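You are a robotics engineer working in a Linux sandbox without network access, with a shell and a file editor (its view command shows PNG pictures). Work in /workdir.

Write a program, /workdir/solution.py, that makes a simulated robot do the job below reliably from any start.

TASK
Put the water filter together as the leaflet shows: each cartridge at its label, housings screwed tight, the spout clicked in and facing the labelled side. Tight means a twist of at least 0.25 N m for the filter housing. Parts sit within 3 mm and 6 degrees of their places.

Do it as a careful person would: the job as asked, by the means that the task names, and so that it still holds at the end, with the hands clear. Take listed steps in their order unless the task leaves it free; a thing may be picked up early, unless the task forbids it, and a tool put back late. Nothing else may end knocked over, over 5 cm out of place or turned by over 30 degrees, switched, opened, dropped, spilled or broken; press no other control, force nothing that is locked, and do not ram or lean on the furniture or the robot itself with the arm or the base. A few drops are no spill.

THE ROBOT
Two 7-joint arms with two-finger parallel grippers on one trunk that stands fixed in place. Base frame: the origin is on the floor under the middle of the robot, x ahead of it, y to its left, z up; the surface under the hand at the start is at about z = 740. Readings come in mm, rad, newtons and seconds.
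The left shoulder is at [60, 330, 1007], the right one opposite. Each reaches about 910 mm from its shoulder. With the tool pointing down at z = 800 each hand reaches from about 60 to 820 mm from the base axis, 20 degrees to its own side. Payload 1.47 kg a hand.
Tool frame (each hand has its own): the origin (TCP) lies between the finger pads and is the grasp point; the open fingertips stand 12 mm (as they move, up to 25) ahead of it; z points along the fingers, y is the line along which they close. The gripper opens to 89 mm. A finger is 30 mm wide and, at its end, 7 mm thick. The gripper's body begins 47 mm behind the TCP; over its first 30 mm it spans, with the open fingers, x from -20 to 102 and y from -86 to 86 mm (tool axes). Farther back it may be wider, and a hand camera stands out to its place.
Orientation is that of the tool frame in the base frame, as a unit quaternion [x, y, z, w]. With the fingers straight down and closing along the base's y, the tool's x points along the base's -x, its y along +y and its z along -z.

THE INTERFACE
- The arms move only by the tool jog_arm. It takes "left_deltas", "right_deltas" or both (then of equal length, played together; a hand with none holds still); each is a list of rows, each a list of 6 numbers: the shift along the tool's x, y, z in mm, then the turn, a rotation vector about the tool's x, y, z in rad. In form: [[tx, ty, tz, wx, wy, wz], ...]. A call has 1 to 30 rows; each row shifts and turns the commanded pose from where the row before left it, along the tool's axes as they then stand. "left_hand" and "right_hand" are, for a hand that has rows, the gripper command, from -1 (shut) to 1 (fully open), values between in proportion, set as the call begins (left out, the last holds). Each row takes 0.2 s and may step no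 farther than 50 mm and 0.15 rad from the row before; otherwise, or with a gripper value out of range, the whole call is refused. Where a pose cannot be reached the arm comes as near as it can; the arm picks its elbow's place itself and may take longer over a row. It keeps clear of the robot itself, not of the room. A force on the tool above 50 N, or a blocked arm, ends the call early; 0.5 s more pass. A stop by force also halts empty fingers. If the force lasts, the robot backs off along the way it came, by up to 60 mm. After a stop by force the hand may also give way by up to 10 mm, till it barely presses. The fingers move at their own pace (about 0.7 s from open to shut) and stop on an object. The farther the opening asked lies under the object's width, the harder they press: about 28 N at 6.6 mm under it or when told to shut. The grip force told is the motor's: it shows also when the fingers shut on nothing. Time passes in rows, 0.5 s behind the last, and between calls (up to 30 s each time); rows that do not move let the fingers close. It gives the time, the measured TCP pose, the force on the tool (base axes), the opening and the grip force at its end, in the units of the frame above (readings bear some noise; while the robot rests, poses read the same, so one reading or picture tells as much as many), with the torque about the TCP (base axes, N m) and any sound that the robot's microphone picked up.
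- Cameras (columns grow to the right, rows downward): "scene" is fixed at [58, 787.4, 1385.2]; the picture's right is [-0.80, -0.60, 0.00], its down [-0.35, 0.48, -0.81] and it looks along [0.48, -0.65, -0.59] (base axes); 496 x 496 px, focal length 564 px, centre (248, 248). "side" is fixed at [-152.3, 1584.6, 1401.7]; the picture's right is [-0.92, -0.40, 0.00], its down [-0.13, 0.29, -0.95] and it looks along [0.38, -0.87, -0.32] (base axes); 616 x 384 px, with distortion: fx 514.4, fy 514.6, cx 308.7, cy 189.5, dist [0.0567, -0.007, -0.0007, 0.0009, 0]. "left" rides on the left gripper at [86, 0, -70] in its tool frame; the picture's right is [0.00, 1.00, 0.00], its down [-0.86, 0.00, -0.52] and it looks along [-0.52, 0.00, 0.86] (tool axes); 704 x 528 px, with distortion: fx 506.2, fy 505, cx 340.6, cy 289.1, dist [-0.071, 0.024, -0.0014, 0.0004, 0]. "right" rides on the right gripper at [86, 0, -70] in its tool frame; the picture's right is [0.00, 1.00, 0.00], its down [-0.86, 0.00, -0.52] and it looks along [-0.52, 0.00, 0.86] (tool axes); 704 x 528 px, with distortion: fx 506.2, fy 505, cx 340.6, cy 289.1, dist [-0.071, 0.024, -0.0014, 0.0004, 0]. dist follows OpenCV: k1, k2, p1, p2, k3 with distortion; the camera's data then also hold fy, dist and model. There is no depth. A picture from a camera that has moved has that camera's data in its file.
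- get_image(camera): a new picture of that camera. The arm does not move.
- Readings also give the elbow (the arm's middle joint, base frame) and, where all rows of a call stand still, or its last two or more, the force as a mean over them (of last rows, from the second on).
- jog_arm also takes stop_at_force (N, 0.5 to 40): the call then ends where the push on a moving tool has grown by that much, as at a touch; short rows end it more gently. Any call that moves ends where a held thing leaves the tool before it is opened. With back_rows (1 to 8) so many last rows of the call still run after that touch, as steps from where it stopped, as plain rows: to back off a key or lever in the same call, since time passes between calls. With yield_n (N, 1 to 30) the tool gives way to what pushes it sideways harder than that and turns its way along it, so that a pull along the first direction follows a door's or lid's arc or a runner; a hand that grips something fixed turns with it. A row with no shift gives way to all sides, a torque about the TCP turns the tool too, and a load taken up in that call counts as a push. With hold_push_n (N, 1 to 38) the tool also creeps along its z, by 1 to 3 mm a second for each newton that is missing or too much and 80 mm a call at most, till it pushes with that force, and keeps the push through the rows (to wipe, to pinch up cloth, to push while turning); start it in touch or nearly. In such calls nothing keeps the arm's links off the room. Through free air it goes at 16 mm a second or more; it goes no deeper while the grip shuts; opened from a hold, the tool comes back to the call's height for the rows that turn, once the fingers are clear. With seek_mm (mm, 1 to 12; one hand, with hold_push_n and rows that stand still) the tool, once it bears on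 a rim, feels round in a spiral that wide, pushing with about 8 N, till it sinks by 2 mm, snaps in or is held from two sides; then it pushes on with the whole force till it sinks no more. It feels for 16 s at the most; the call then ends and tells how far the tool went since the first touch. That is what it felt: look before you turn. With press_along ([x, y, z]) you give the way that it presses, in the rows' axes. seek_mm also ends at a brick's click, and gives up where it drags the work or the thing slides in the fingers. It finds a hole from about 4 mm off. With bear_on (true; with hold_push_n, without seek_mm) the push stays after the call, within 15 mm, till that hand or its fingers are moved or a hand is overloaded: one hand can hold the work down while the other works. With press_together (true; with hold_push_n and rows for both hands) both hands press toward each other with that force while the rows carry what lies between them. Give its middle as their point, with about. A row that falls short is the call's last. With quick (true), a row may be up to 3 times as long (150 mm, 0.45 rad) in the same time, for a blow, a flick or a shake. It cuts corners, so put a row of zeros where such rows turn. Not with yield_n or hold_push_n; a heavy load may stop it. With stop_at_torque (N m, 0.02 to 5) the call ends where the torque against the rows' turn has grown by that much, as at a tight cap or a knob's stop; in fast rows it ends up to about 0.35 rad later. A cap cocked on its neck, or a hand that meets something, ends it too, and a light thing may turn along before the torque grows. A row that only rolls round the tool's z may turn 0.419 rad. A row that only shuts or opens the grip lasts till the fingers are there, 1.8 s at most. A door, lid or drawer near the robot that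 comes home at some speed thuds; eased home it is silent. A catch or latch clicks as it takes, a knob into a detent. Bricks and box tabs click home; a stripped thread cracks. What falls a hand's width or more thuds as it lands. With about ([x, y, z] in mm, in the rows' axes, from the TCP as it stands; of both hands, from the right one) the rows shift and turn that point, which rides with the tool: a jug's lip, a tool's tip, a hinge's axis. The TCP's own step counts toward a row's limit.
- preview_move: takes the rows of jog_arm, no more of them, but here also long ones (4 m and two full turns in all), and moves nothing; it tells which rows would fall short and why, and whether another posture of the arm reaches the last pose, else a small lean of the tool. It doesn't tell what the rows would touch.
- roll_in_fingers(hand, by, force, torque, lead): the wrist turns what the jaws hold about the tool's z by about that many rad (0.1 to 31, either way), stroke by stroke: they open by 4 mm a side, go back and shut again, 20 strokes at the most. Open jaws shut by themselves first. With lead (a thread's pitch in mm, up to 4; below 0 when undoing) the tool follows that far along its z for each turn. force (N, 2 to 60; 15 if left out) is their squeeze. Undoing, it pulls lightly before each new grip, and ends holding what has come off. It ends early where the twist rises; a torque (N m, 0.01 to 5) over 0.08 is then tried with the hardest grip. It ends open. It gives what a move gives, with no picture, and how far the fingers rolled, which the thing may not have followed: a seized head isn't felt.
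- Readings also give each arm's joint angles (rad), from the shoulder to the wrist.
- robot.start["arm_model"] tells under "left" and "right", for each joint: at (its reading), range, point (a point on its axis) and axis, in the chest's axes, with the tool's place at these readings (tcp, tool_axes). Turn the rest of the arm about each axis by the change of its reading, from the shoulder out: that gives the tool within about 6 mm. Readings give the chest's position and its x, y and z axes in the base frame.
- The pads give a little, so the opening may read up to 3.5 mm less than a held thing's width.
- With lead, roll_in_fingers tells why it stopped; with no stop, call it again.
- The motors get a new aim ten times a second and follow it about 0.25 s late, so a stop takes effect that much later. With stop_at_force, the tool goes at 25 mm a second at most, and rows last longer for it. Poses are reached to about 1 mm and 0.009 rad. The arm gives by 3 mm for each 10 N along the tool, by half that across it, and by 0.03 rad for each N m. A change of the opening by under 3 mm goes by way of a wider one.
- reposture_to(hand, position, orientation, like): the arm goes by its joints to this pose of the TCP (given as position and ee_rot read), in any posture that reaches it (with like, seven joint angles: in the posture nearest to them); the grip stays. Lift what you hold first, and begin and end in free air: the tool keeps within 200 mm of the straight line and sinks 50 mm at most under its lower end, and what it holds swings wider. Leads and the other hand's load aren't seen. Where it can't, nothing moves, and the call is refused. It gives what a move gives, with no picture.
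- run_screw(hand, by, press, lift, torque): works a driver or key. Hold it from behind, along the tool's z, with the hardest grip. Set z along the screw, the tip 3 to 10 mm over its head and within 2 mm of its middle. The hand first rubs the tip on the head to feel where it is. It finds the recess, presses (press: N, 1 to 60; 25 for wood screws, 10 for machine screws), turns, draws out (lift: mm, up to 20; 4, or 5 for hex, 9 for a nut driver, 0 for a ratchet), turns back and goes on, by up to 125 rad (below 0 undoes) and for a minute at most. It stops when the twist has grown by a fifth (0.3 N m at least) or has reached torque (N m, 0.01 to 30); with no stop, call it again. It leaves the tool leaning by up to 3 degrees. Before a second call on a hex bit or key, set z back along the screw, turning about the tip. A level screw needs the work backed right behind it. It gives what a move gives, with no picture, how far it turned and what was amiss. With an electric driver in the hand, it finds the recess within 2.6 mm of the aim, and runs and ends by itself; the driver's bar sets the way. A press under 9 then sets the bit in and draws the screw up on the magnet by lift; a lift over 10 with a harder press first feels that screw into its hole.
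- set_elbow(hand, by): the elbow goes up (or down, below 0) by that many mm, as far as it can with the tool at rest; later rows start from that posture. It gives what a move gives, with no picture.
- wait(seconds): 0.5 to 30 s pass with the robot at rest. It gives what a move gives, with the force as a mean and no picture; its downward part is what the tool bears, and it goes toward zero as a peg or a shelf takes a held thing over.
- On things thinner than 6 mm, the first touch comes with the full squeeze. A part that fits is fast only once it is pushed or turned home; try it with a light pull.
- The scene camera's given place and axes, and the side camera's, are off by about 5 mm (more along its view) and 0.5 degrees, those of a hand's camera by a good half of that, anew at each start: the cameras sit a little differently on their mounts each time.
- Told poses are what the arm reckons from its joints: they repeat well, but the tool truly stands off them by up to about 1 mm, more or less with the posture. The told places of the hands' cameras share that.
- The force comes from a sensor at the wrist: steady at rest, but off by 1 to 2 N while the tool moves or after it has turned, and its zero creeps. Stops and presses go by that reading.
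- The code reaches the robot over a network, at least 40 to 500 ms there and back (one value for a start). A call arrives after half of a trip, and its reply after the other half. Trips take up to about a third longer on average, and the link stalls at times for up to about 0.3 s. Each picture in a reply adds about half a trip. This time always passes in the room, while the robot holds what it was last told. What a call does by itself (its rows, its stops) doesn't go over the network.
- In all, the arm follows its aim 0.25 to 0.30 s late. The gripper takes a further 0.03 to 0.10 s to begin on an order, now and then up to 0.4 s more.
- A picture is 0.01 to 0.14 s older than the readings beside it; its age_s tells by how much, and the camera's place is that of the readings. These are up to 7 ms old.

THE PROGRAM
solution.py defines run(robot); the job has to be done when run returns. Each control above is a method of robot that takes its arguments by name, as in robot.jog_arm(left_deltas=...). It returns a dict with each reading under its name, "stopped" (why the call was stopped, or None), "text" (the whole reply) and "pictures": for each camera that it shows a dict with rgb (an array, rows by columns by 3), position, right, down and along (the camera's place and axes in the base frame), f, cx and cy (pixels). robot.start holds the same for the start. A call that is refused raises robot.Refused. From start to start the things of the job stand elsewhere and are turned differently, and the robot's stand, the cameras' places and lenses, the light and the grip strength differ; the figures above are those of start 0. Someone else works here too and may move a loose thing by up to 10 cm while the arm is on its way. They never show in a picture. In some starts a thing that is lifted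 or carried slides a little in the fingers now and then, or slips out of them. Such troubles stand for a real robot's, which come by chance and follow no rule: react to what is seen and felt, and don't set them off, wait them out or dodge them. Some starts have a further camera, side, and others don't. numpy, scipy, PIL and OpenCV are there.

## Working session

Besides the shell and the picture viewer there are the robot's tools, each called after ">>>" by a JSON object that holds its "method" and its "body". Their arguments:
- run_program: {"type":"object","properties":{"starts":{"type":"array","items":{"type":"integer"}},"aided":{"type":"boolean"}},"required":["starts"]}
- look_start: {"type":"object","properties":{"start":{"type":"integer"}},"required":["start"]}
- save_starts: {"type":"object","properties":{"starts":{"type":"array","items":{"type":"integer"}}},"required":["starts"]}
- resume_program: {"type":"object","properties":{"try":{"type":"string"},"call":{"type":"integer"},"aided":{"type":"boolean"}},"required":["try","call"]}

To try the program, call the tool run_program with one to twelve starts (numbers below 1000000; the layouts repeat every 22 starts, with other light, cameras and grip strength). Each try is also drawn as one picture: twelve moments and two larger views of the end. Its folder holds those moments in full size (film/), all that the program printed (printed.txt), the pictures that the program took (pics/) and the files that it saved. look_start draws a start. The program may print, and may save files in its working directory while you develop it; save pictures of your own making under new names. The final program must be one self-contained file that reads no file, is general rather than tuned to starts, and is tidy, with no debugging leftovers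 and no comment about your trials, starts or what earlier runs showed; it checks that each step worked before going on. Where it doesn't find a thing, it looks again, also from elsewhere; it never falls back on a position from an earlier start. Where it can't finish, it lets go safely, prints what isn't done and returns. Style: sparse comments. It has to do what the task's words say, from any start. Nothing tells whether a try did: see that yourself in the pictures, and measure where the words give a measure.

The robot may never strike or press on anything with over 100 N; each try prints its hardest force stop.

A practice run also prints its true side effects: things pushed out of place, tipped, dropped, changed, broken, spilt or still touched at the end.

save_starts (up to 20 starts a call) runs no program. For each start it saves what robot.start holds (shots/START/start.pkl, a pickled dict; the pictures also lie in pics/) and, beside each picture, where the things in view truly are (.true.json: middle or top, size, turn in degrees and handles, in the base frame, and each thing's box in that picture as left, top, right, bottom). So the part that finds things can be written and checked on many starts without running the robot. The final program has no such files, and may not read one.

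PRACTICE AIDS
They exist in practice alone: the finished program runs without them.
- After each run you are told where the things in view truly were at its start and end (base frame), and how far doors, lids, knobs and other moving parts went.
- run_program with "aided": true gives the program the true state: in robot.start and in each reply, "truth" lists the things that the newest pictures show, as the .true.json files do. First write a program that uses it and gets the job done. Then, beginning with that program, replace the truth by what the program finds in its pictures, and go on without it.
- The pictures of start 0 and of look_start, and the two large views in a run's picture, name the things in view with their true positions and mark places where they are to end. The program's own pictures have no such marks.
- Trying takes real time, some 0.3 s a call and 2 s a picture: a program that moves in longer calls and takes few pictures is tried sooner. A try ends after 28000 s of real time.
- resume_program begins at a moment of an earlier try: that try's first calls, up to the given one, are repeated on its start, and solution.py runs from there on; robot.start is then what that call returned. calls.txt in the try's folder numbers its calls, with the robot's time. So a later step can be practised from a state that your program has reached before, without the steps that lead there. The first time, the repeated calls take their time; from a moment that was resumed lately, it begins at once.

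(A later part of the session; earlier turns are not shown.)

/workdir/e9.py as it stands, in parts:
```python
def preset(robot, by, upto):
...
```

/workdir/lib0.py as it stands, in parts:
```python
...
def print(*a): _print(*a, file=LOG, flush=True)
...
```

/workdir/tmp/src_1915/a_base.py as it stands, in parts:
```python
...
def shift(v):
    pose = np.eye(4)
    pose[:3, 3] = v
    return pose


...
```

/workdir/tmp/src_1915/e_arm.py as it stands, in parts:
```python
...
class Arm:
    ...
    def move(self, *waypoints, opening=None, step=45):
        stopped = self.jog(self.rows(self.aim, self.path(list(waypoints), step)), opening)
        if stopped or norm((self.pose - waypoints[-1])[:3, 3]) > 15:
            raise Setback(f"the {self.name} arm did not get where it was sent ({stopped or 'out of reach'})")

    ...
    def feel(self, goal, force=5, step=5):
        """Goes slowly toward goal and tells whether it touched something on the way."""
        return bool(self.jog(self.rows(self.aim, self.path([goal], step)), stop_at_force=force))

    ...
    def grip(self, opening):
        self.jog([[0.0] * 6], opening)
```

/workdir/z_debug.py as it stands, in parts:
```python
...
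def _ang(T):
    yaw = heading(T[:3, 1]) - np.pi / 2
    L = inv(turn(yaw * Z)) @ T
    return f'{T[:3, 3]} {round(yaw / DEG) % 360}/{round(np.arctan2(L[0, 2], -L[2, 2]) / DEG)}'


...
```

>>> {"method": "run_program", "body": {"starts": [118,119,120,121,122,123,124,125]}}

```text
start 118: the program ran to its end; ended at 1357 s after 570 calls; force stops 0; side effects: none; picture: runs/038_start118/film.png
truly, at the start (base frame, mm): housing seal middle [718.0, 165.0, 758.0], turned -90.0 degrees; sediment cartridge middle [375.0, 315.0, 760.0], turned 90.0 degrees; cartridge bung middle [660.0, 416.0, 763.0], turned 178.0 degrees; housing seal middle [718.0, 65.0, 758.0], turned -90.0 degrees; carbon cartridge middle [529.0, 359.0, 800.0], turned 50.0 degrees; cartridge bung middle [729.0, 323.0, 763.0], turned -143.0 degrees; housing seal middle [718.0, -35.0, 758.0], turned -90.0 degrees; mineral cartridge middle [461.0, 210.0, 800.0], turned -166.0 degrees; cartridge bung middle [369.0, 446.0, 755.0], turned 137.0 degrees; filter housing middle [488.0, -213.0, 820.0], turned -4.0 degrees; filter housing middle [513.0, -334.0, 820.0], turned 26.0 degrees; filter housing middle [615.0, -187.0, 820.0], turned 15.0 degrees; filter spout middle [710.0, -248.0, 852.0], turned -160.0 degrees; filter base middle [593.0, 65.0, 783.0], turned -90.0 degrees
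truly, at the end (base frame, mm): housing seal middle [593.0, 176.0, 783.0], turned -122.0 degrees; sediment cartridge middle [593.0, 175.0, 851.0], turned -120.0 degrees; cartridge bung middle [593.0, 175.0, 907.0], turned 148.0 degrees; housing seal middle [593.0, 90.0, 783.0], turned 174.0 degrees; carbon cartridge middle [593.0, 90.0, 851.0], turned -26.0 degrees; cartridge bung middle [593.0, 90.0, 907.0], turned -129.0 degrees; housing seal middle [593.0, 5.0, 783.0], turned -98.0 degrees; mineral cartridge middle [593.0, 5.0, 851.0], turned 88.0 degrees; cartridge bung middle [593.0, 5.0, 907.0], turned 91.0 degrees; filter housing middle [593.0, 90.0, 857.0], turned -52.0 degrees; filter housing middle [593.0, 5.0, 857.0], turned -167.0 degrees; filter housing middle [593.0, 175.0, 857.0], turned 137.0 degrees; filter spout middle [556.0, -60.0, 883.0], turned -90.0 degrees; filter base middle [593.0, 65.0, 783.0], turned -90.0 degrees; prep board middle [613.0, 65.0, 757.0], turned -90.0 degrees; leaflet middle [883.0, 65.0, 873.0], turned -90.0 degrees
bung at place 1: the left arm did not get where it was sent (stopped in row 16 (left hand): the held thing left the tool; the commanded pose is now the measured one)
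housing at place 1: the left arm did not get where it was sent (stopped in row 18 (left hand): the held thing left the tool; the commanded pose is now the measured one)
The filter is assembled.

start 119: the program ran to its end; ended at 1402 s after 556 calls; force stops 0; side effects: none; picture: runs/038_start119/film.png
truly, at the start (base frame, mm): housing seal middle [718.0, 165.0, 758.0], turned -90.0 degrees; sediment cartridge middle [546.0, 308.0, 800.0], turned -79.0 degrees; cartridge bung middle [455.0, 546.0, 755.0], turned 149.0 degrees; housing seal middle [718.0, 65.0, 758.0], turned -90.0 degrees; carbon cartridge middle [536.0, 429.0, 800.0], turned 16.0 degrees; cartridge bung middle [654.0, 373.0, 763.0], turned 29.0 degrees; housing seal middle [718.0, -35.0, 758.0], turned -90.0 degrees; mineral cartridge middle [409.0, 182.0, 792.0], turned 118.0 degrees; cartridge bung middle [648.0, 476.0, 763.0], turned 41.0 degrees; filter housing middle [474.0, -152.0, 820.0], turned -33.0 degrees; filter housing middle [555.0, -284.0, 820.0], turned -57.0 degrees; filter housing middle [605.0, -161.0, 820.0], turned -2.0 degrees; filter spout middle [710.0, -248.0, 852.0], turned -160.0 degrees; filter base middle [593.0, 65.0, 783.0], turned -90.0 degrees; prep board middle [613.0, 65.0, 757.0], turned -90.0 degrees
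truly, at the end (base frame, mm): housing seal middle [593.0, 175.0, 783.0], turned -171.0 degrees; sediment cartridge middle [594.0, 175.0, 851.0], turned -33.0 degrees; cartridge bung middle [593.0, 5.0, 907.0], turned 27.0 degrees; housing seal middle [593.0, 90.0, 783.0], turned 174.0 degrees; carbon cartridge middle [593.0, 90.0, 851.0], turned -57.0 degrees; cartridge bung middle [593.0, 90.0, 907.0], turned -1.0 degrees; housing seal middle [593.0, 5.0, 783.0], turned -35.0 degrees; mineral cartridge middle [593.0, 5.0, 851.0], turned -31.0 degrees; cartridge bung middle [594.0, 175.0, 907.0], turned 11.0 degrees; filter housing middle [593.0, 5.0, 857.0], turned 33.0 degrees; filter housing middle [593.0, 90.0, 857.0], turned -98.0 degrees; filter housing middle [593.0, 175.0, 857.0], turned 5.0 degrees; filter spout middle [557.0, -60.0, 883.0], turned -90.0 degrees; filter base middle [593.0, 65.0, 783.0], turned -90.0 degrees; prep board middle [613.0, 65.0, 757.0], turned -90.0 degrees; leaflet middle [883.0, 65.0, 873.0], turned -90.0 degrees
carbon cartridge at place 2: the left arm did not get where it was sent (stopped in row 21 (left hand): the held thing left the tool; the commanded pose is now the measured one)
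bung at place 3: the left arm did not get where it was sent (stopped in row 9 (left hand): the held thing left the tool; the commanded pose is now the measured one)
The filter is assembled.

start 120: the program ran to its end; ended at 1245 s after 554 calls; force stops 0; side effects: none; picture: runs/038_start120/film.png
truly, at the start (base frame, mm): housing seal middle [718.0, 115.0, 758.0], turned -90.0 degrees; sediment cartridge middle [391.0, 261.0, 792.0], turned 39.0 degrees; cartridge bung middle [688.0, 307.0, 763.0], turned -25.0 degrees; housing seal middle [718.0, 15.0, 758.0], turned -90.0 degrees; carbon cartridge middle [467.0, 390.0, 800.0], turned 167.0 degrees; cartridge bung middle [636.0, 456.0, 755.0], turned -156.0 degrees; housing seal middle [718.0, -85.0, 758.0], turned -90.0 degrees; mineral cartridge middle [392.0, 168.0, 792.0], turned 79.0 degrees; cartridge bung middle [631.0, 401.0, 763.0], turned -5.0 degrees; filter housing middle [373.0, -226.0, 770.0], turned -91.0 degrees; filter housing middle [583.0, -352.0, 820.0], turned 119.0 degrees; filter housing middle [628.0, -195.0, 820.0], turned 140.0 degrees; filter spout middle [710.0, -298.0, 852.0], turned -160.0 degrees; filter base middle [593.0, 15.0, 783.0], turned -90.0 degrees; prep board middle [613.0, 15.0, 757.0], turned -90.0 degrees
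truly, at the end (base frame, mm): housing seal middle [593.0, 125.0, 783.0], turned -84.0 degrees; sediment cartridge middle [593.0, 125.0, 851.0], turned -81.0 degrees; cartridge bung middle [593.0, 125.0, 907.0], turned -39.0 degrees; housing seal middle [593.0, -45.0, 783.0], turned 132.0 degrees; carbon cartridge middle [593.0, 40.0, 851.0], turned 77.0 degrees; cartridge bung middle [593.0, -45.0, 907.0], turned 159.0 degrees; housing seal middle [593.0, 40.0, 783.0], turned -76.0 degrees; mineral cartridge middle [593.0, -45.0, 851.0], turned -56.0 degrees; cartridge bung middle [592.0, 40.0, 907.0], turned -126.0 degrees; filter housing middle [593.0, -45.0, 857.0], turned 152.0 degrees; filter housing middle [593.0, 125.0, 857.0], turned 79.0 degrees; filter housing middle [593.0, 40.0, 857.0], turned -87.0 degrees; filter spout middle [557.0, -110.0, 883.0], turned -90.0 degrees; filter base middle [593.0, 15.0, 783.0], turned -90.0 degrees; prep board middle [613.0, 15.0, 757.0], turned -90.0 degrees; leaflet middle [883.0, 15.0, 873.0], turned -90.0 degrees
housing at place 3: a housing is no longer where it was seen
The filter is assembled.

start 121: the program ran to its end; ended at 1219 s after 428 calls; force stops 0; side effects: none; picture: runs/038_start121/film.png
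truly, at the start (base frame, mm): housing seal middle [718.0, 65.0, 758.0], turned -90.0 degrees; sediment cartridge middle [531.0, 237.0, 800.0], turned 88.0 degrees; cartridge bung middle [676.0, 162.0, 763.0], turned 153.0 degrees; housing seal middle [718.0, -35.0, 758.0], turned -90.0 degrees; carbon cartridge middle [466.0, 385.0, 800.0], turned 173.0 degrees; cartridge bung middle [672.0, 273.0, 763.0], turned 119.0 degrees; housing seal middle [718.0, -135.0, 758.0], turned -90.0 degrees; mineral cartridge middle [497.0, 150.0, 800.0], turned 29.0 degrees; cartridge bung middle [594.0, 442.0, 755.0], turned -81.0 degrees; filter housing middle [489.0, -313.0, 820.0], turned -65.0 degrees; filter housing middle [593.0, -400.0, 820.0], turned 159.0 degrees; filter housing middle [611.0, -244.0, 820.0], turned -146.0 degrees; filter spout middle [710.0, -348.0, 852.0], turned -160.0 degrees; filter base middle [593.0, -35.0, 783.0], turned -90.0 degrees; prep board middle [613.0, -35.0, 757.0], turned -90.0 degrees
truly, at the end (base frame, mm): housing seal middle [593.0, -10.0, 783.0], turned -103.0 degrees; sediment cartridge middle [593.0, 75.0, 851.0], turned -1.0 degrees; cartridge bung middle [593.0, -95.0, 907.0], turned 153.0 degrees; housing seal middle [593.0, -95.0, 783.0], turned -140.0 degrees; carbon cartridge middle [593.0, -10.0, 851.0], turned 98.0 degrees; cartridge bung middle [594.0, -10.0, 907.0], turned 89.0 degrees; housing seal middle [593.0, 75.0, 783.0], turned -111.0 degrees; mineral cartridge middle [593.0, -95.0, 851.0], turned -151.0 degrees; cartridge bung middle [593.0, 75.0, 907.0], turned -126.0 degrees; filter housing middle [593.0, -95.0, 857.0], turned -130.0 degrees; filter housing middle [593.0, 75.0, 857.0], turned 119.0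 degrees; filter housing middle [593.0, -10.0, 857.0], turned -125.0 degrees; filter spout middle [553.0, -160.0, 883.0], turned -90.0 degrees; filter base middle [593.0, -35.0, 783.0], turned -90.0 degrees; prep board middle [613.0, -35.0, 757.0], turned -90.0 degrees; sugar pot middle [405.0, 717.0, 766.0], turned -125.0 degrees
The filter is assembled.

start 122: the program ran to its end; ended at 1202 s after 486 calls; force stops 0; side effects: none; picture: runs/038_start122/film.png
truly, at the start (base frame, mm): housing seal middle [718.0, 165.0, 758.0], turned -90.0 degrees; sediment cartridge middle [318.0, 167.0, 792.0], turned 160.0 degrees; cartridge bung middle [576.0, 365.0, 763.0], turned -173.0 degrees; housing seal middle [718.0, 65.0, 758.0], turned -90.0 degrees; carbon cartridge middle [348.0, 334.0, 792.0], turned -161.0 degrees; cartridge bung middle [689.0, 326.0, 763.0], turned 66.0 degrees; housing seal middle [718.0, -35.0, 758.0], turned -90.0 degrees; mineral cartridge middle [504.0, 202.0, 800.0], turned -3.0 degrees; cartridge bung middle [661.0, 573.0, 755.0], turned 33.0 degrees; filter housing middle [376.0, -23.0, 770.0], turned 85.0 degrees; filter housing middle [527.0, -214.0, 820.0], turned 90.0 degrees; filter housing middle [612.0, -167.0, 820.0], turned 88.0 degrees; filter spout middle [710.0, -248.0, 852.0], turned -160.0 degrees; filter base middle [593.0, 65.0, 783.0], turned -90.0 degrees; prep board middle [613.0, 65.0, 757.0], turned -90.0 degrees
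truly, at the end (base frame, mm): housing seal middle [593.0, 175.0, 783.0], turned -81.0 degrees; sediment cartridge middle [593.0, 175.0, 851.0], turned 175.0 degrees; cartridge bung middle [593.0, 90.0, 907.0], turned 157.0 degrees; housing seal middle [593.0, 90.0, 783.0], turned 159.0 degrees; carbon cartridge middle [593.0, 90.0, 851.0], turned 123.0 degrees; cartridge bung middle [593.0, 175.0, 907.0], turned 51.0 degrees; housing seal middle [593.0, 5.0, 783.0], turned -35.0 degrees; mineral cartridge middle [594.0, 5.0, 851.0], turned -107.0 degrees; cartridge bung middle [593.0, 5.0, 907.0], turned -11.0 degrees; filter housing middle [593.0, 5.0, 857.0], turned 81.0 degrees; filter housing middle [593.0, 90.0, 857.0], turned -173.0 degrees; filter housing middle [593.0, 175.0, 857.0], turned 95.0 degrees; filter spout middle [557.0, -60.0, 883.0], turned -90.0 degrees; filter base middle [593.0, 65.0, 783.0], turned -90.0 degrees; prep board middle [613.0, 65.0, 757.0], turned -90.0 degrees; leaflet middle [883.0, 65.0, 873.0], turned -90.0 degrees
bung at place 2: a bung is no longer where it was seen
The filter is assembled.

start 123: the program ran to its end; ended at 1310 s after 594 calls; force stops 0; side effects: none; picture: runs/038_start123/film.png
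truly, at the start (base frame, mm): housing seal middle [718.0, 115.0, 758.0], turned -90.0 degrees; sediment cartridge middle [526.0, 399.0, 800.0], turned -25.0 degrees; cartridge bung middle [651.0, 355.0, 763.0], turned 72.0 degrees; housing seal middle [718.0, 15.0, 758.0], turned -90.0 degrees; carbon cartridge middle [484.0, 520.0, 792.0], turned 133.0 degrees; cartridge bung middle [708.0, 242.0, 763.0], turned -123.0 degrees; housing seal middle [718.0, -85.0, 758.0], turned -90.0 degrees; mineral cartridge middle [478.0, 230.0, 800.0], turned 135.0 degrees; cartridge bung middle [440.0, 326.0, 756.0], turned -16.0 degrees; filter housing middle [494.0, -208.0, 820.0], turned -11.0 degrees; filter housing middle [557.0, -364.0, 820.0], turned 79.0 degrees; filter housing middle [618.0, -220.0, 820.0], turned -5.0 degrees; filter spout middle [710.0, -298.0, 852.0], turned -160.0 degrees; filter base middle [593.0, 15.0, 783.0], turned -90.0 degrees
truly, at the end (base frame, mm): housing seal middle [593.0, 125.0, 783.0], turned -83.0 degrees; sediment cartridge middle [594.0, 125.0, 851.0], turned -10.0 degrees; cartridge bung middle [594.0, 125.0, 907.0], turned 56.0 degrees; housing seal middle [593.0, -45.0, 783.0], turned -73.0 degrees; carbon cartridge middle [593.0, 40.0, 851.0], turned 29.0 degrees; cartridge bung middle [593.0, 40.0, 907.0], turned -153.0 degrees; housing seal middle [593.0, 40.0, 783.0], turned -84.0 degrees; mineral cartridge middle [593.0, -45.0, 851.0], turned 59.0 degrees; cartridge bung middle [593.0, -45.0, 907.0], turned 83.0 degrees; filter housing middle [593.0, 40.0, 857.0], turned 71.0 degrees; filter housing middle [593.0, 125.0, 857.0], turned 142.0 degrees; filter housing middle [593.0, -45.0, 857.0], turned 113.0 degrees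; filter spout middle [557.0, -110.0, 883.0], turned -90.0 degrees; filter base middle [593.0, 15.0, 783.0], turned -90.0 degrees; prep board middle [613.0, 15.0, 757.0], turned -90.0 degrees; leaflet middle [883.0, 15.0, 873.0], turned -90.0 degrees
carbon cartridge at place 2: something is in the way of the left hand
housing at place 1: the right arm did not get where it was sent (stopped in row 3 (right hand): the held thing left the tool; the commanded pose is now the measured one)
The filter is assembled.

start 124: the program ran to its end; ended at 1264 s after 535 calls; force stops 0; side effects: none; picture: runs/038_start124/film.png
truly, at the start (base frame, mm): housing seal middle [718.0, 165.0, 758.0], turned -90.0 degrees; sediment cartridge middle [536.0, 337.0, 800.0], turned -38.0 degrees; cartridge bung middle [475.0, 541.0, 755.0], turned 66.0 degrees; housing seal middle [718.0, 65.0, 758.0], turned -90.0 degrees; carbon cartridge middle [682.0, 363.0, 800.0], turned 144.0 degrees; cartridge bung middle [696.0, 233.0, 763.0], turned 102.0 degrees; housing seal middle [718.0, -35.0, 758.0], turned -90.0 degrees; mineral cartridge middle [399.0, 334.0, 792.0], turned -136.0 degrees; cartridge bung middle [410.0, 413.0, 754.0], turned -168.0 degrees; filter housing middle [372.0, -215.0, 769.0], turned 89.0 degrees; filter housing middle [514.0, -323.0, 820.0], turned -10.0 degrees; filter housing middle [668.0, -145.0, 820.0], turned -178.0 degrees; filter spout middle [710.0, -248.0, 852.0], turned -160.0 degrees; filter base middle [593.0, 65.0, 783.0], turned -90.0 degrees; prep board middle [613.0, 65.0, 757.0], turned -90.0 degrees
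truly, at the end (base frame, mm): housing seal middle [593.0, 90.0, 783.0], turned -126.0 degrees; sediment cartridge middle [593.0, 175.0, 851.0], turned -22.0 degrees; cartridge bung middle [594.0, 90.0, 907.0], turned 7.0 degrees; housing seal middle [593.0, 175.0, 783.0], turned -8.0 degrees; carbon cartridge middle [594.0, 90.0, 851.0], turned 68.0 degrees; cartridge bung middle [593.0, 175.0, 907.0], turned 102.0 degrees; housing seal middle [593.0, 5.0, 783.0], turned -98.0 degrees; mineral cartridge middle [593.0, 6.0, 851.0], turned 119.0 degrees; cartridge bung middle [593.0, 6.0, 907.0], turned -37.0 degrees; filter housing middle [593.0, 175.0, 857.0], turned 120.0 degrees; filter housing middle [593.0, 90.0, 857.0], turned 101.0 degrees; filter housing middle [593.0, 5.0, 857.0], turned -126.0 degrees; filter spout middle [557.0, -59.0, 883.0], turned -90.0 degrees; filter base middle [593.0, 65.0, 783.0], turned -90.0 degrees; prep board middle [613.0, 65.0, 757.0], turned -90.0 degrees; leaflet middle [883.0, 65.0, 873.0], turned -90.0 degrees
The filter is assembled.

start 125: the program ran to its end; ended at 1127 s after 466 calls; force stops 0; side effects: none; picture: runs/038_start125/film.png
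truly, at the start (base frame, mm): housing seal middle [718.0, 165.0, 758.0], turned -90.0 degrees; sediment cartridge middle [486.0, 293.0, 800.0], turned 96.0 degrees; cartridge bung middle [575.0, 402.0, 763.0], turned 114.0 degrees; housing seal middle [718.0, 65.0, 758.0], turned -90.0 degrees; carbon cartridge middle [680.0, 348.0, 800.0], turned -132.0 degrees; cartridge bung middle [676.0, 453.0, 763.0], turned -47.0 degrees; housing seal middle [718.0, -35.0, 758.0], turned -90.0 degrees; mineral cartridge middle [468.0, 215.0, 800.0], turned 57.0 degrees; cartridge bung middle [398.0, 321.0, 755.0], turned 11.0 degrees; filter housing middle [352.0, -234.0, 769.0], turned 96.0 degrees; filter housing middle [611.0, -330.0, 820.0], turned -33.0 degrees; filter housing middle [643.0, -165.0, 820.0], turned -90.0 degrees; filter spout middle [710.0, -248.0, 852.0], turned -160.0 degrees; filter base middle [593.0, 65.0, 783.0], turned -90.0 degrees
truly, at the end (base frame, mm): housing seal middle [591.0, 175.0, 783.0], turned -158.0 degrees; sediment cartridge middle [592.0, 175.0, 851.0], turned 7.0 degrees; cartridge bung middle [592.0, 90.0, 907.0], turned 70.0 degrees; housing seal middle [592.0, 90.0, 783.0], turned 175.0 degrees; carbon cartridge middle [592.0, 90.0, 851.0], turned 153.0 degrees; cartridge bung middle [591.0, 175.0, 907.0], turned -76.0 degrees; housing seal middle [593.0, 5.0, 783.0], turned -23.0 degrees; mineral cartridge middle [593.0, 5.0, 851.0], turned -48.0 degrees; cartridge bung middle [593.0, 5.0, 907.0], turned -19.0 degrees; filter housing middle [591.0, 175.0, 857.0], turned 160.0 degrees; filter housing middle [592.0, 90.0, 857.0], turned -72.0 degrees; filter housing middle [593.0, 5.0, 857.0], turned 36.0 degrees;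 filter spout middle [557.0, -60.0, 883.0], turned -90.0 degrees; filter base middle [592.0, 65.0, 783.0], turned -90.0 degrees; prep board middle [613.0, 65.0, 757.0], turned -90.0 degrees; leaflet middle [883.0, 65.0, 873.0], turned -90.0 degrees
The filter is assembled.
```

View /workdir/runs/038_start121/film.png

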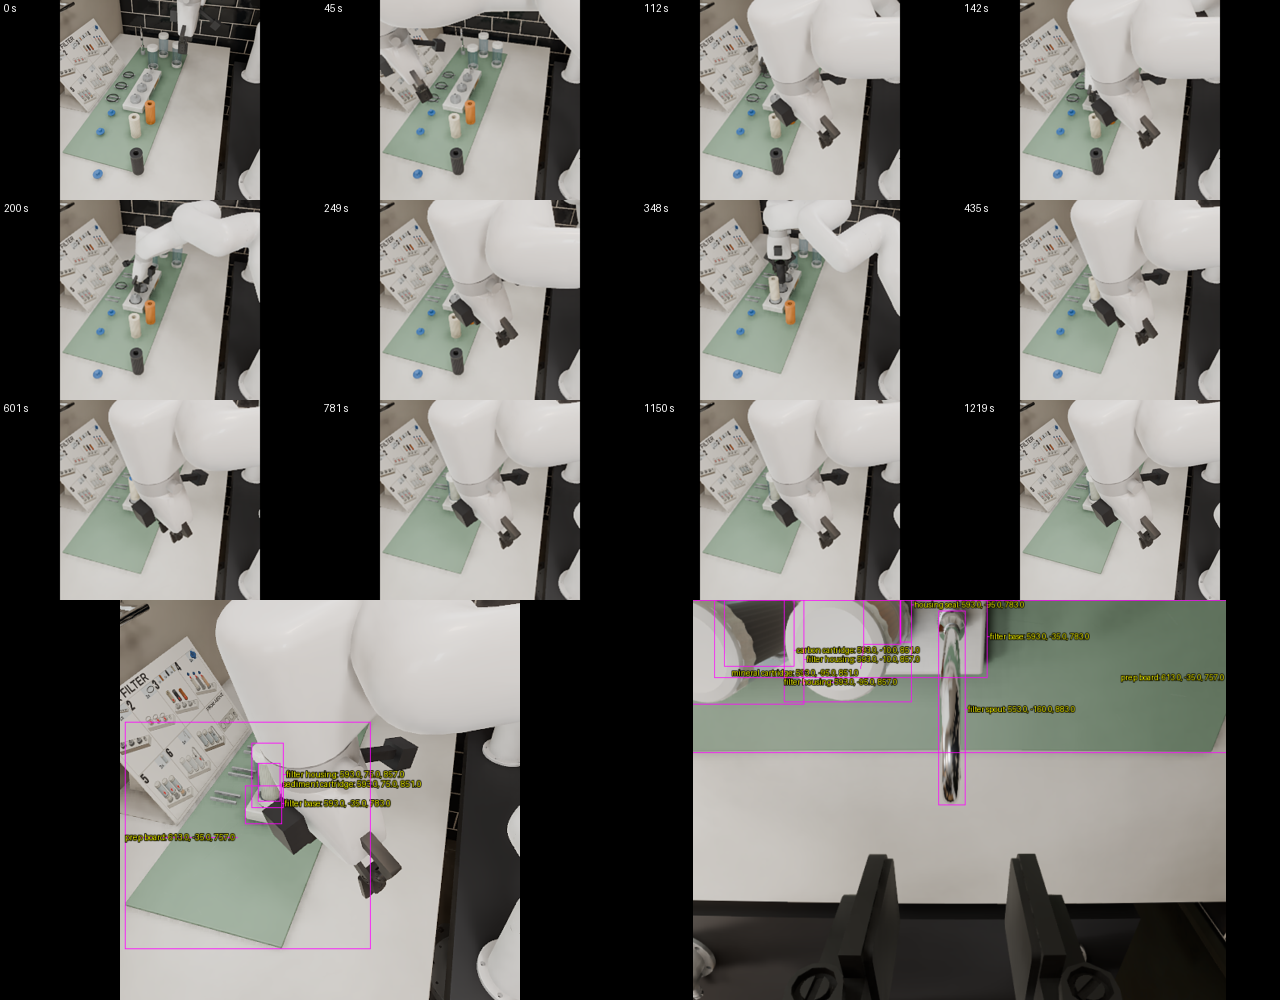

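```bash
cd /workdir; tail -40 runs/038_start121/calls.txt | tr '\n' ';'; echo; ls runs/038_start121/pics | tail -12 | tr '\n' ' '; ls runs/038_start121/film; echo; tail -32 runs/038_start122/calls.txt | tr '\n' ';'
```

```text
389 1140.1 s jog_arm;390 1142.5 s jog_arm;391 1145.0 s jog_arm;392 1146.2 s jog_arm;393 1146.6 s get_image;394 1149.9 s jog_arm;395 1152.2 s jog_arm;396 1154.5 s jog_arm;397 1155.7 s jog_arm;398 1156.2 s get_image;399 1157.8 s jog_arm;400 1160.1 s jog_arm;401 1160.6 s get_image;402 1162.2 s jog_arm;403 1166.4 s jog_arm;404 1168.1 s jog_arm;405 1170.2 s jog_arm;406 1172.5 s jog_arm;407 1174.8 s jog_arm;408 1177.2 s jog_arm;409 1178.6 s jog_arm;410 1179.1 s get_image;411 1181.9 s jog_arm;412 1188.9 s jog_arm;413 1190.1 s jog_arm;414 1190.6 s get_image;415 1193.1 s jog_arm;416 1197.4 s jog_arm;417 1199.5 s jog_arm;418 1202.0 s jog_arm;419 1203.6 s jog_arm;420 1205.0 s jog_arm;421 1207.4 s jog_arm;422 1207.9 s get_image;423 1209.8 s jog_arm;424 1211.2 s jog_arm;425 1213.5 s jog_arm;426 1214.9 s jog_arm;427 1216.4 s jog_arm;428 1218.7 s jog_arm;
441_right.json 441_right.png 447_right.json 447_right.png 450_right.json 450_right.png 459_right.json 459_right.png 463_right.json 463_right.png 471_right.json 471_right.png 00_0s.png
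01_45s.png
02_112s.png
03_142s.png
04_200s.png
05_249s.png
06_348s.png
07_435s.png
08_601s.png
09_781s.png
10_1150s.png
11_1219s.png

455 1148.0 s get_image;456 1150.0 s jog_arm;457 1151.8 s jog_arm;458 1152.0 s get_image;459 1153.2 s jog_arm;460 1157.1 s jog_arm;461 1158.4 s jog_arm;462 1160.1 s jog_arm;463 1162.1 s jog_arm;464 1164.0 s jog_arm;465 1166.7 s jog_arm;466 1168.4 s jog_arm;467 1168.6 s get_image;468 1171.4 s jog_arm;469 1178.0 s jog_arm;470 1178.9 s jog_arm;471 1179.0 s get_image;472 1181.1 s jog_arm;473 1182.0 s jog_arm;474 1185.9 s jog_arm;475 1187.5 s jog_arm;476 1189.7 s jog_arm;477 1190.5 s jog_arm;478 1191.6 s jog_arm;479 1193.7 s jog_arm;480 1193.8 s get_image;481 1195.3 s jog_arm;482 1196.4 s jog_arm;483 1198.3 s jog_arm;484 1199.4 s jog_arm;485 1200.4 s jog_arm;486 1202.3 s jog_arm;
```

```bash
cd /workdir; for f in runs/0{19,20,22,23,29,31,32}_*/log.txt; do if grep -q "insert spout" $f; then echo "== $f $(sed -n '/insert spout/,$p' $f | grep -c snap)"; fi; done | awk '{print $3}' | sort | uniq -c; for f in runs/032_start{100,101,41}/log.txt runs/031_start{80,83}/log.txt; do echo == $f; sed -n '/insert spout/,$p' $f | cut -c1-200 | head -16; done; grep -n "SPOUTS = " -A6 src/d_kinds.py
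```

```text
      2 0
     38 1
== runs/032_start100/log.txt
[418 1164s]  insert spout
[424 1174s]   fit#120 load spou 75/76 mv [ 0.9  0.6 -0.2] tilt 0.4 err [ 0.3 -0.  -2. ] tilt 0 yaw -90.0
[424 1174s]   fit#121 sight_base base ok 75/75 mv [-0.5  0.4 -0.1] tilt 0.0 yaw -89.9 err [ 0.3 -0.7 -0.2] tilt 0 yaw -90.0
[428 1185s]   fit#122 load spou 78/81 mv [ 0.2 -0.1 -0. ] tilt 0.2 err [ 0.2 -0.4 -1.9] tilt 1 yaw -90.0
[428 1185s]   fit#123 sight_base base ok 75/75 mv [-0.1 -0.4 -0.2] tilt 0.0 yaw -89.9 err [ 0.3 -1.1 -0.4] tilt 0 yaw -90.0
[430 1192s]   . jog_arm r [545.4, -61.0, 964.8] op 9.2 F [-3.6, 0.6, -1.7] M [ -1. -13.  -4.] stopped in row 17 (right hand): the force on the tool change heard: snap  
[431 1194s]   . jog_arm r [545.0, -61.0, 964.6] op 9.2 F [-4.0, 0.0, 0.0] M [-5. -8. -1.] stopped in row 5 (right hand): the force on the tool changed  
[432 1197s]   . jog_arm r [545.5, -61.0, 964.8] op 9.2 F [-4.8, 0.7, -1.5] M [-7. -6.  0.] stopped in row 7 (right hand): the force on the tool changed  
[433 1198s]  release 
[434 1199s]   . jog_arm r [546.1, -60.6, 964.6] op 23.7 F [0.3, 0.1, -0.1] M [-2.  4.  1.]   
[435 1202s]  in_place spout
[436 1202s]   fit#124 sight_base base ok 78/79 mv [ 0.5  0.2 -0.1] tilt 0.0 yaw -89.8 err [ 0.5 -0.9 -0.5] tilt 0 yaw -90.0
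[436 1202s]   fit#125 in_place spou ok 52 mv [-0.3 -0.2  0. ] tilt 0.0 yaw -179.8 err [ 0.6 -0.2 -1. ] tilt 0 yaw -90.0
[436 1202s] free_hands 
[437 1204s]  . jog_arm l [339.5, 448.9, 1091.5] op 88.8 F [0.3, 0.7, 0.2] M [-11.   4.   1.]   
[439 1208s]  . jog_arm r [547.0, -61.8, 1032.3] op 35.6 F [0.2, -0.1, -0.3] M [1. 2. 1.]   
== runs/032_start101/log.txt
[485 1134s]  insert spout
[489 1141s]   . jog_arm r [564.4, -148.1, 1025.3] op 0.0 F [-0.4, 1.6, -0.7] M [-19.  -6.   0.] stopped in row 3 (right hand): the held thing left the tool;  
[489 1141s]   SETBACK the right arm did not get where it was sent (stopped in row 3 (right hand): the held thing left the tool; the commanded pose is now the measured one) ['insert:1749', 'travel:1488
[489 1141s] free_hands 
[489 1141s]  set_down 
[490 1142s]   SETBACK the spout has slipped out of the fingers ['set_down:1700', 'travel:1487', 'check_grip:1650']
[491 1142s]  . jog_arm l [339.9, 450.2, 1091.3] op 86.5 F [0.5, 0.3, 0.0] M [-10.   9.  -3.]   
[493 1146s]  . jog_arm r [564.3, -149.4, 1025.4] op 11.9 F [-0.5, 0.6, -0.3] M [-9. -8.  0.]   
[494 1148s] survey 
[519 1184s]  . jog_arm r [559.4, -360.8, 1088.5] op 88.4 F [0.2, -0.8, 0.7] M [9. 2. 0.]   
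[522 1187s]  . jog_arm r [399.2, -236.1, 1089.0] op 88.4 F [0.0, 0.0, 0.1] M [1. 2. 0.]   
[523 1187s]  fit#146 survey base ok 53/53 mv [-0.1 -0.7  1.3] tilt 0.0 yaw -89.9 no truth
[523 1187s]  find spout 1/1 20s [ 528.6 -128.   756.3]~92 err [ 0.7 -0.8  1. ] tilt 92 yaw 114.0;
[523 1187s] cpu survey 34
[523 1187s] perform spout
[523 1187s]  clearing 
== runs/032_start41/log.txt
[438 1190s]  insert spout
[444 1199s]   fit#128 load spou 76/82 mv [-0.7 -1.3 -0.4] tilt 1.0 err [-0.9  0.7 -1.9] tilt 1 yaw -90.0
[444 1199s]   fit#129 sight_base base ok 79/81 mv [ 0.7 -0.  -0.1] tilt 0.0 yaw -90.4 err [ 0.6  1.  -0.4] tilt 0 yaw -90.0
[448 1210s]   fit#130 load spou 89/89 mv [ 0.1  0.  -0. ] tilt 0.2 err [-1.   0.1 -1.9] tilt 1 yaw -90.0
[448 1210s]   fit#131 sight_base base ok 80/79 mv [-0.2 -0.9  0.1] tilt 0.0 yaw -90.5 err [ 0.4  0.1 -0.3] tilt 0 yaw -90.0
[452 1218s]   . jog_arm r [544.4, -59.4, 963.2] op 9.2 F [-3.2, -0.5, -1.5] M [ -2. -21.   0.] stopped in row 16 (right hand): the force on the tool change heard: snap  
[453 1220s]   . jog_arm r [544.3, -59.4, 963.1] op 9.2 F [-3.4, -0.3, 1.4] M [-4. -2. -3.] stopped in row 6 (right hand): the force on the tool changed  
[454 1222s]   . jog_arm r [544.3, -59.5, 963.1] op 9.2 F [-2.7, 0.0, -1.0] M [  2. -17.  -1.] stopped in row 7 (right hand): the force on the tool changed  
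[455 1223s]  release 
[456 1225s]   . jog_arm r [544.3, -59.4, 963.1] op 23.6 F [0.0, 0.3, -0.1] M [-4.  1.  0.]   
[457 1228s]  in_place spout
[458 1228s]   fit#132 sight_base base ok 80/80 mv [ 0.2  0.2 -0.1] tilt 0.0 yaw -90.4 err [-0.4  0.3 -0.5] tilt 0 yaw -90.0
[458 1228s]   fit#133 in_place spou ok 53 mv [-0.4  0.1 -0.4] tilt 0.0 yaw -180.4 err [-0.7  0.7 -1.3] tilt 0 yaw -90.0
[458 1228s] free_hands 
[459 1230s]  . jog_arm l [339.8, 449.7, 1091.0] op 88.4 F [1.1, 0.7, 0.6] M [-9. 16. -2.]   
[461 1233s]  . jog_arm r [545.6, -60.1, 1031.9] op 35.6 F [0.1, 0.5, -0.2] M [-6.  2.  0.]   
== runs/031_start80/log.txt
[507 1413s]  insert spout
[510 1420s]   fit#162 load spou 79/81 mv [-0.5 -1.6  0. ] tilt 0.9 err [-1.9  1.1 -1.3] tilt 1 yaw -91.0
[510 1420s]   fit#163 sight_base base ok 79/79 mv [0.3 0.3 0. ] tilt 0.0 yaw -90.0 err [-1.1  0.5  0.8] tilt 0 yaw -90.0
[514 1432s]   fit#164 load spou 83/83 mv [ 0.1 -0.2 -0.1] tilt 0.2 err [-1.4  1.  -0.5] tilt 1 yaw -90.0
[514 1432s]   fit#165 sight_base base ok 75/76 mv [-0.1 -0.1 -0.1] tilt 0.0 yaw -90.0 err [-1.   0.4  0.7] tilt 0 yaw -90.0
[517 1440s]   . jog_arm r [544.1, -59.3, 963.6] op 9.4 F [-3.0, 1.2, -1.3] M [ -2. -15.   3.] stopped in row 16 (right hand): the force on the tool change heard: snap  
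[518 1442s]   . jog_arm r [544.1, -59.4, 963.5] op 9.4 F [-1.5, 1.6, 0.3] M [-6. -7.  7.] stopped in row 7 (right hand): the force on the tool changed  
[519 1444s]   . jog_arm r [544.1, -59.4, 963.5] op 9.4 F [-1.5, 2.2, 0.0] M [ 0. -4.  0.] stopped in row 6 (right hand): the force on the tool changed  
[520 1445s]  release 
[521 1446s]   . jog_arm r [545.1, -61.0, 963.7] op 23.8 F [-0.1, -0.1, -0.2] M [ 0. -2. -1.]   
[522 1448s]  in_place spout
[523 1448s]   fit#166 sight_base base ok 76/76 mv [-0.2 -0.4 -0.1] tilt 0.0 yaw -89.9 err [-1.4 -0.1  0.6] tilt 0 yaw -90.0
[523 1448s]   fit#167 in_place spou ok 53 mv [ 0.4  1.  -0.6] tilt 0.0 yaw -179.9 err [-0.9  0.9 -0.4] tilt 0 yaw -90.0
[523 1448s] free_hands 
[524 1451s]  . jog_arm l [340.7, 450.0, 1091.5] op 85.4 F [-0.8, 0.6, 0.6] M [ -7. -13.   2.]   
[526 1454s]  . jog_arm r [544.9, -61.2, 1032.9] op 35.5 F [-0.3, 0.0, 0.0] M [-2. -6. -1.]   
== runs/031_start83/log.txt
[359 1001s]  insert spout
[361 1006s]   . jog_arm r [562.3, -165.7, 976.6] op 0.0 F [-0.2, 0.4, 0.1] M [-7. -4.  0.] stopped in row 12 (right hand): the held thing left the tool  
[361 1006s]   SETBACK the right arm did not get where it was sent (stopped in row 12 (right hand): the held thing left the tool; the commanded pose is now the measured one) ['insert:1734', 'travel:147
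[361 1006s] free_hands 
[361 1006s]  set_down 
[362 1008s]   SETBACK the spout has slipped out of the fingers ['set_down:1688', 'travel:1478', 'check_grip:1638']
[363 1008s]  . jog_arm l [339.0, 448.5, 1090.8] op 88.8 F [-0.5, -0.3, 0.1] M [ 4. -4.  5.]   
[365 1012s]  . jog_arm r [563.1, -165.3, 1021.6] op 12.0 F [0.2, 0.0, 0.0] M [0. 2. 0.]   
[366 1014s] survey 
[388 1052s]  fit#125 survey base ok 57/57 mv [-0.3 -0.9  0.2] tilt 0.0 yaw -89.7 no truth
[388 1052s]  find spout 1/1 187s [ 617.9 -124.3  785.4]~70 err [ 0.1 -1.   0.1] tilt 71 yaw -123.0;
[388 1052s] cpu survey 205
[388 1052s] perform spout
[389 1052s]  examine spout
[400 1107s]   fit#127 examine spou ok 51/49 mv [ 0.8  0.4 -2.5] tilt 70.3 yaw 123.3 err [ 0.5 -1.  -2.6] tilt 71 yaw -123.0
[400 1107s]   fit#128 examine spou ok 51/51 mv [ 0.   0.  -0.1] tilt 70.3 yaw 123.3 err [ 0.5 -1.1 -2.6] tilt 71 yaw -123.0
115:SPOUTS = Kind("spout", SPOUT, 100, Tint(is_dark_spot, [(75, 0, 139)]),
116-              lying_tint=Tint(is_by_dark_spot, np.vstack([12 * Z, 37 * Z, spout_line()[12::26], [(75, 0, 139)] * 3])),
117-              rests=[shift((-75, 0, 3))]
118-              + [rest(100, 92, 8) @ turn(roll * DEG * Z) @ shift(-37 * X) for roll in (90, -90)],
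119-              slants=slanted(SPOUT, range(52, 117, 8), [*range(30, 151, 20), *range(210, 331, 20)]), levels=(0,),
120-              holds=[Hold((46, 0, 182), 24, 10)], side_holds=[Hold((0, 0, 85), 5, 10)],
121-              seat=34, entry=32, slack=12, sway=(1, 1, 0.4), proof=0.4, sure=0.47, yaws=range(0, 360, 4))
```

```bash
cd /workdir; cat e9.py; cat > tmp/p1.py <<'E'


def _run(robot):
    job = preset(robot, -35, 12); a = job.arms[1]
    def tell(tag):
        out = robot.get_image(camera='right')
        t = [t for t in out['truth'] if 'spout' in t['name']]
        print(tag, _ang(a.pose), 'F', a.reading['right_contact_force'], 'M', a.reading['right_moment'], 'op', a.opening, (a.reading.get('stopped') or '')[:50],
              [l for l in a.reading['text'].split('\n') if 'heard' in l], [(x['centre'], x.get('tilt'), x['yaw']) for x in t])
    tell('start')
    a.feel(shift(-15 * Z) @ a.aim, 8, 1.5); tell('click')
    start = a.aim
    a.feel(shift(10 * Z) @ start, 6, 1); tell('pull')
    a.feel(start, 4, 1.5); tell('back')
    a.grip(40); tell('open')
    a.grip(0); tell('shut')
    for f in 8, 12, 16:
        a.feel(shift(-15 * Z) @ a.aim, f, 1.5); tell(f'click{f}')
        if 'snap' in a.reading['text']: break
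        a.move(shift(3 * Z) @ a.aim); tell('up')
    a.grip(40); tell('open')
E
cat e9.py tmp/p1.py > tmp/p1b.py; ./mk tmp/p1b.py
```

```text
def preset(robot, by, upto):
    job = Job(robot); sc = job.scene
    sc.base = Thing(BASE, shift((593, by, 748)) @ turn(-np.pi / 2 * Z), BASES)
    sc.board = Thing(BOARD, shift((613, by, 740)) @ turn(-np.pi / 2 * Z))
    for st in job.steps[:upto]:
        job.record(st, st.kind.seat - 9 * (st.kind is HOUSINGS)); job.todo.pop(0)
    job.labels = [SEDIMENT, CARBON, MINERAL]
    return job
```

>>> {"method": "resume_program", "body": {"try": "038_start121", "call": 416, "aided": true}}

```text
start 121: the program ran to its end; ended at 1217 s after 15 calls; force stops 0; side effects: none; picture: runs/039_start121/film.png
truly, at the start (base frame, mm): housing seal middle [718.0, 65.0, 758.0], turned -90.0 degrees; sediment cartridge middle [531.0, 237.0, 800.0], turned 88.0 degrees; cartridge bung middle [676.0, 162.0, 763.0], turned 153.0 degrees; housing seal middle [718.0, -35.0, 758.0], turned -90.0 degrees; carbon cartridge middle [466.0, 385.0, 800.0], turned 173.0 degrees; cartridge bung middle [672.0, 273.0, 763.0], turned 119.0 degrees; housing seal middle [718.0, -135.0, 758.0], turned -90.0 degrees; mineral cartridge middle [497.0, 150.0, 800.0], turned 29.0 degrees; cartridge bung middle [594.0, 442.0, 755.0], turned -81.0 degrees; filter housing middle [489.0, -313.0, 820.0], turned -65.0 degrees; filter housing middle [593.0, -400.0, 820.0], turned 159.0 degrees; filter housing middle [611.0, -244.0, 820.0], turned -146.0 degrees; filter spout middle [710.0, -348.0, 852.0], turned -160.0 degrees; filter base middle [593.0, -35.0, 783.0], turned -90.0 degrees; prep board middle [613.0, -35.0, 757.0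], turned -90.0 degrees
truly, at the end (base frame, mm): housing seal middle [592.0, -10.0, 783.0], turned -103.0 degrees; sediment cartridge middle [593.0, 75.0, 851.0], turned -1.0 degrees; cartridge bung middle [593.0, -95.0, 907.0], turned 153.0 degrees; housing seal middle [593.0, -95.0, 783.0], turned -140.0 degrees; carbon cartridge middle [593.0, -10.0, 851.0], turned 98.0 degrees; cartridge bung middle [593.0, -10.0, 907.0], turned 90.0 degrees; housing seal middle [593.0, 75.0, 783.0], turned -111.0 degrees; mineral cartridge middle [592.0, -95.0, 851.0], turned -151.0 degrees; cartridge bung middle [593.0, 75.0, 907.0], turned -126.0 degrees; filter housing middle [593.0, -95.0, 857.0], turned -130.0 degrees; filter housing middle [593.0, 75.0, 857.0], turned 119.0 degrees; filter housing middle [593.0, -10.0, 857.0], turned -125.0 degrees; filter spout middle [556.0, -160.0, 883.0], turned -90.0 degrees; filter base middle [593.0, -35.0, 783.0], turned -90.0 degrees; prep board middle [613.0, -35.0, 757.0], turned -90.0 degrees; leaflet middle [883.0, -35.0, 873.0], turned -90.0 degrees
start [ 544.1 -160.   965.7] 180/3 F [-3.7, 0.2, -0.7] M [0.02, -0.23, 0.0] op 9.5 stopped in row 16 (right hand): the force on the t ['heard: snap'] [([557.0, -160.0, 884.0], 0, -90.0)]
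click [ 543.3 -160.2  965.7] 180/3 F [-4.9, -0.1, 1.1] M [-0.01, -0.09, -0.02] op 9.5 stopped in row 6 (right hand): the force on the to [] [([557.0, -160.0, 884.0], 0, -90.0)]
pull [ 545.1 -160.3  967.2] 180/3 F [-0.7, 0.0, 1.8] M [-0.02, -0.05, -0.01] op 9.5 stopped in row 7 (right hand): the force on the to ['heard: pop'] [([558.0, -160.0, 885.0], 1, -90.0)]
back [ 544.3 -160.5  966.7] 180/2 F [0.4, 0.1, 2.9] M [0.02, -0.21, 0.0] op 9.5  [] [([557.0, -160.0, 885.0], 0, -90.0)]
open [ 543.2 -160.8  964.6] 180/3 F [-0.1, 0.0, 0.0] M [0.0, -0.03, 0.0] op 39.5  [] [([553.0, -160.0, 883.0], 2, -90.0)]
shut [ 543.3 -160.8  964.6] 180/3 F [-0.1, 0.2, 0.0] M [0.01, -0.03, 0.01] op 9.5  [] [([554.0, -160.0, 883.0], 2, -90.0)]
click8 [ 546.2 -160.1  964.2] 180/3 F [5.4, 1.9, -0.2] M [-0.02, -0.08, -0.01] op 9.9 stopped in row 7 (right hand): the force on the to ['heard: snap'] [([555.0, -160.0, 883.0], 1, -90.0)]
open [ 546.8 -160.7  964.2] 180/3 F [0.1, 0.1, 0.2] M [-0.01, 0.01, 0.0] op 39.9  [] [([556.0, -160.0, 883.0], 0, -90.0)]
t 1216 cpu 1 calls 15 wall 326
```

```bash
cd /workdir; grep -oh "heard: [a-z ,;]*" runs/*/log.txt | sed 's/ *$//' | sort | uniq -c | sort -rn; for f in runs/*/log.txt; do awk -v f=$f '/perform /{s=$4" "$5} /heard:.*(snap|pop)/{match($0,/heard: [a-z ,]*/); print s, substr($0,RSTART,RLENGTH)}' $f; done | sort | uniq -c; grep -n "heard:.*pop" runs/*/log.txt | cut -c1-220; sed -n 1,30p src/f_scene.py
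```

```text
     45 heard: snap
     21 heard: thud
      2 heard: pop
      1 heard: thud, thud
      2  heard: pop  
      1  heard: snap
      2  heard: snap  
     42 spout  heard: snap  
runs/018_start0/log.txt:5:[14 1042s] . jog_arm r [555.7, -39.5, 978.9] op 9.2 F [-0.2, 0.1, -0.7] M [-2. -2. -1.]  heard: pop  
runs/039_start121/log.txt:2:[4 1203s] . jog_arm r [545.1, -160.3, 967.2] op 9.5 F [-0.7, 0.0, 1.8] M [-2. -5. -1.] stopped in row 7 (right hand): the force on the tool changed heard: pop  
# ---------------------------------------------------------------- the scene

TABLE, TABLE_FRONT, TABLE_HALF_WIDTH = 740, 200, 595


class Scene:
    """What lies where, as last seen."""

    def __init__(self):
        self.base = self.board = self.spout = None
        self.loose, self.placed, self.mirages = [], [], []

    @property
    def wall(self):
        """The y of the wall at the table's right end."""
        return self.board.foot[1] - TABLE_HALF_WIDTH if self.board else -np.inf

    def floor(self, points):
        if self.board is None:
            return np.full(len(points), TABLE + BOARD.slab[2])
        on_board = (abs(apply(inv(self.board.pose), points)[:, :2]) < BOARD.slab[:2]).all(1)
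        return TABLE + BOARD.slab[2] * on_board

    def backdrop(self, points):
        """The height of the leaflet, which leans back behind the board, or else of the floor."""
        if self.board is None:
            return self.floor(points)
        along, behind, _ = apply(inv(self.board.pose), points).T
        return self.floor(points) + (abs(along) < 225) * (1.4 * (behind - 158)).clip(0, 280)
```

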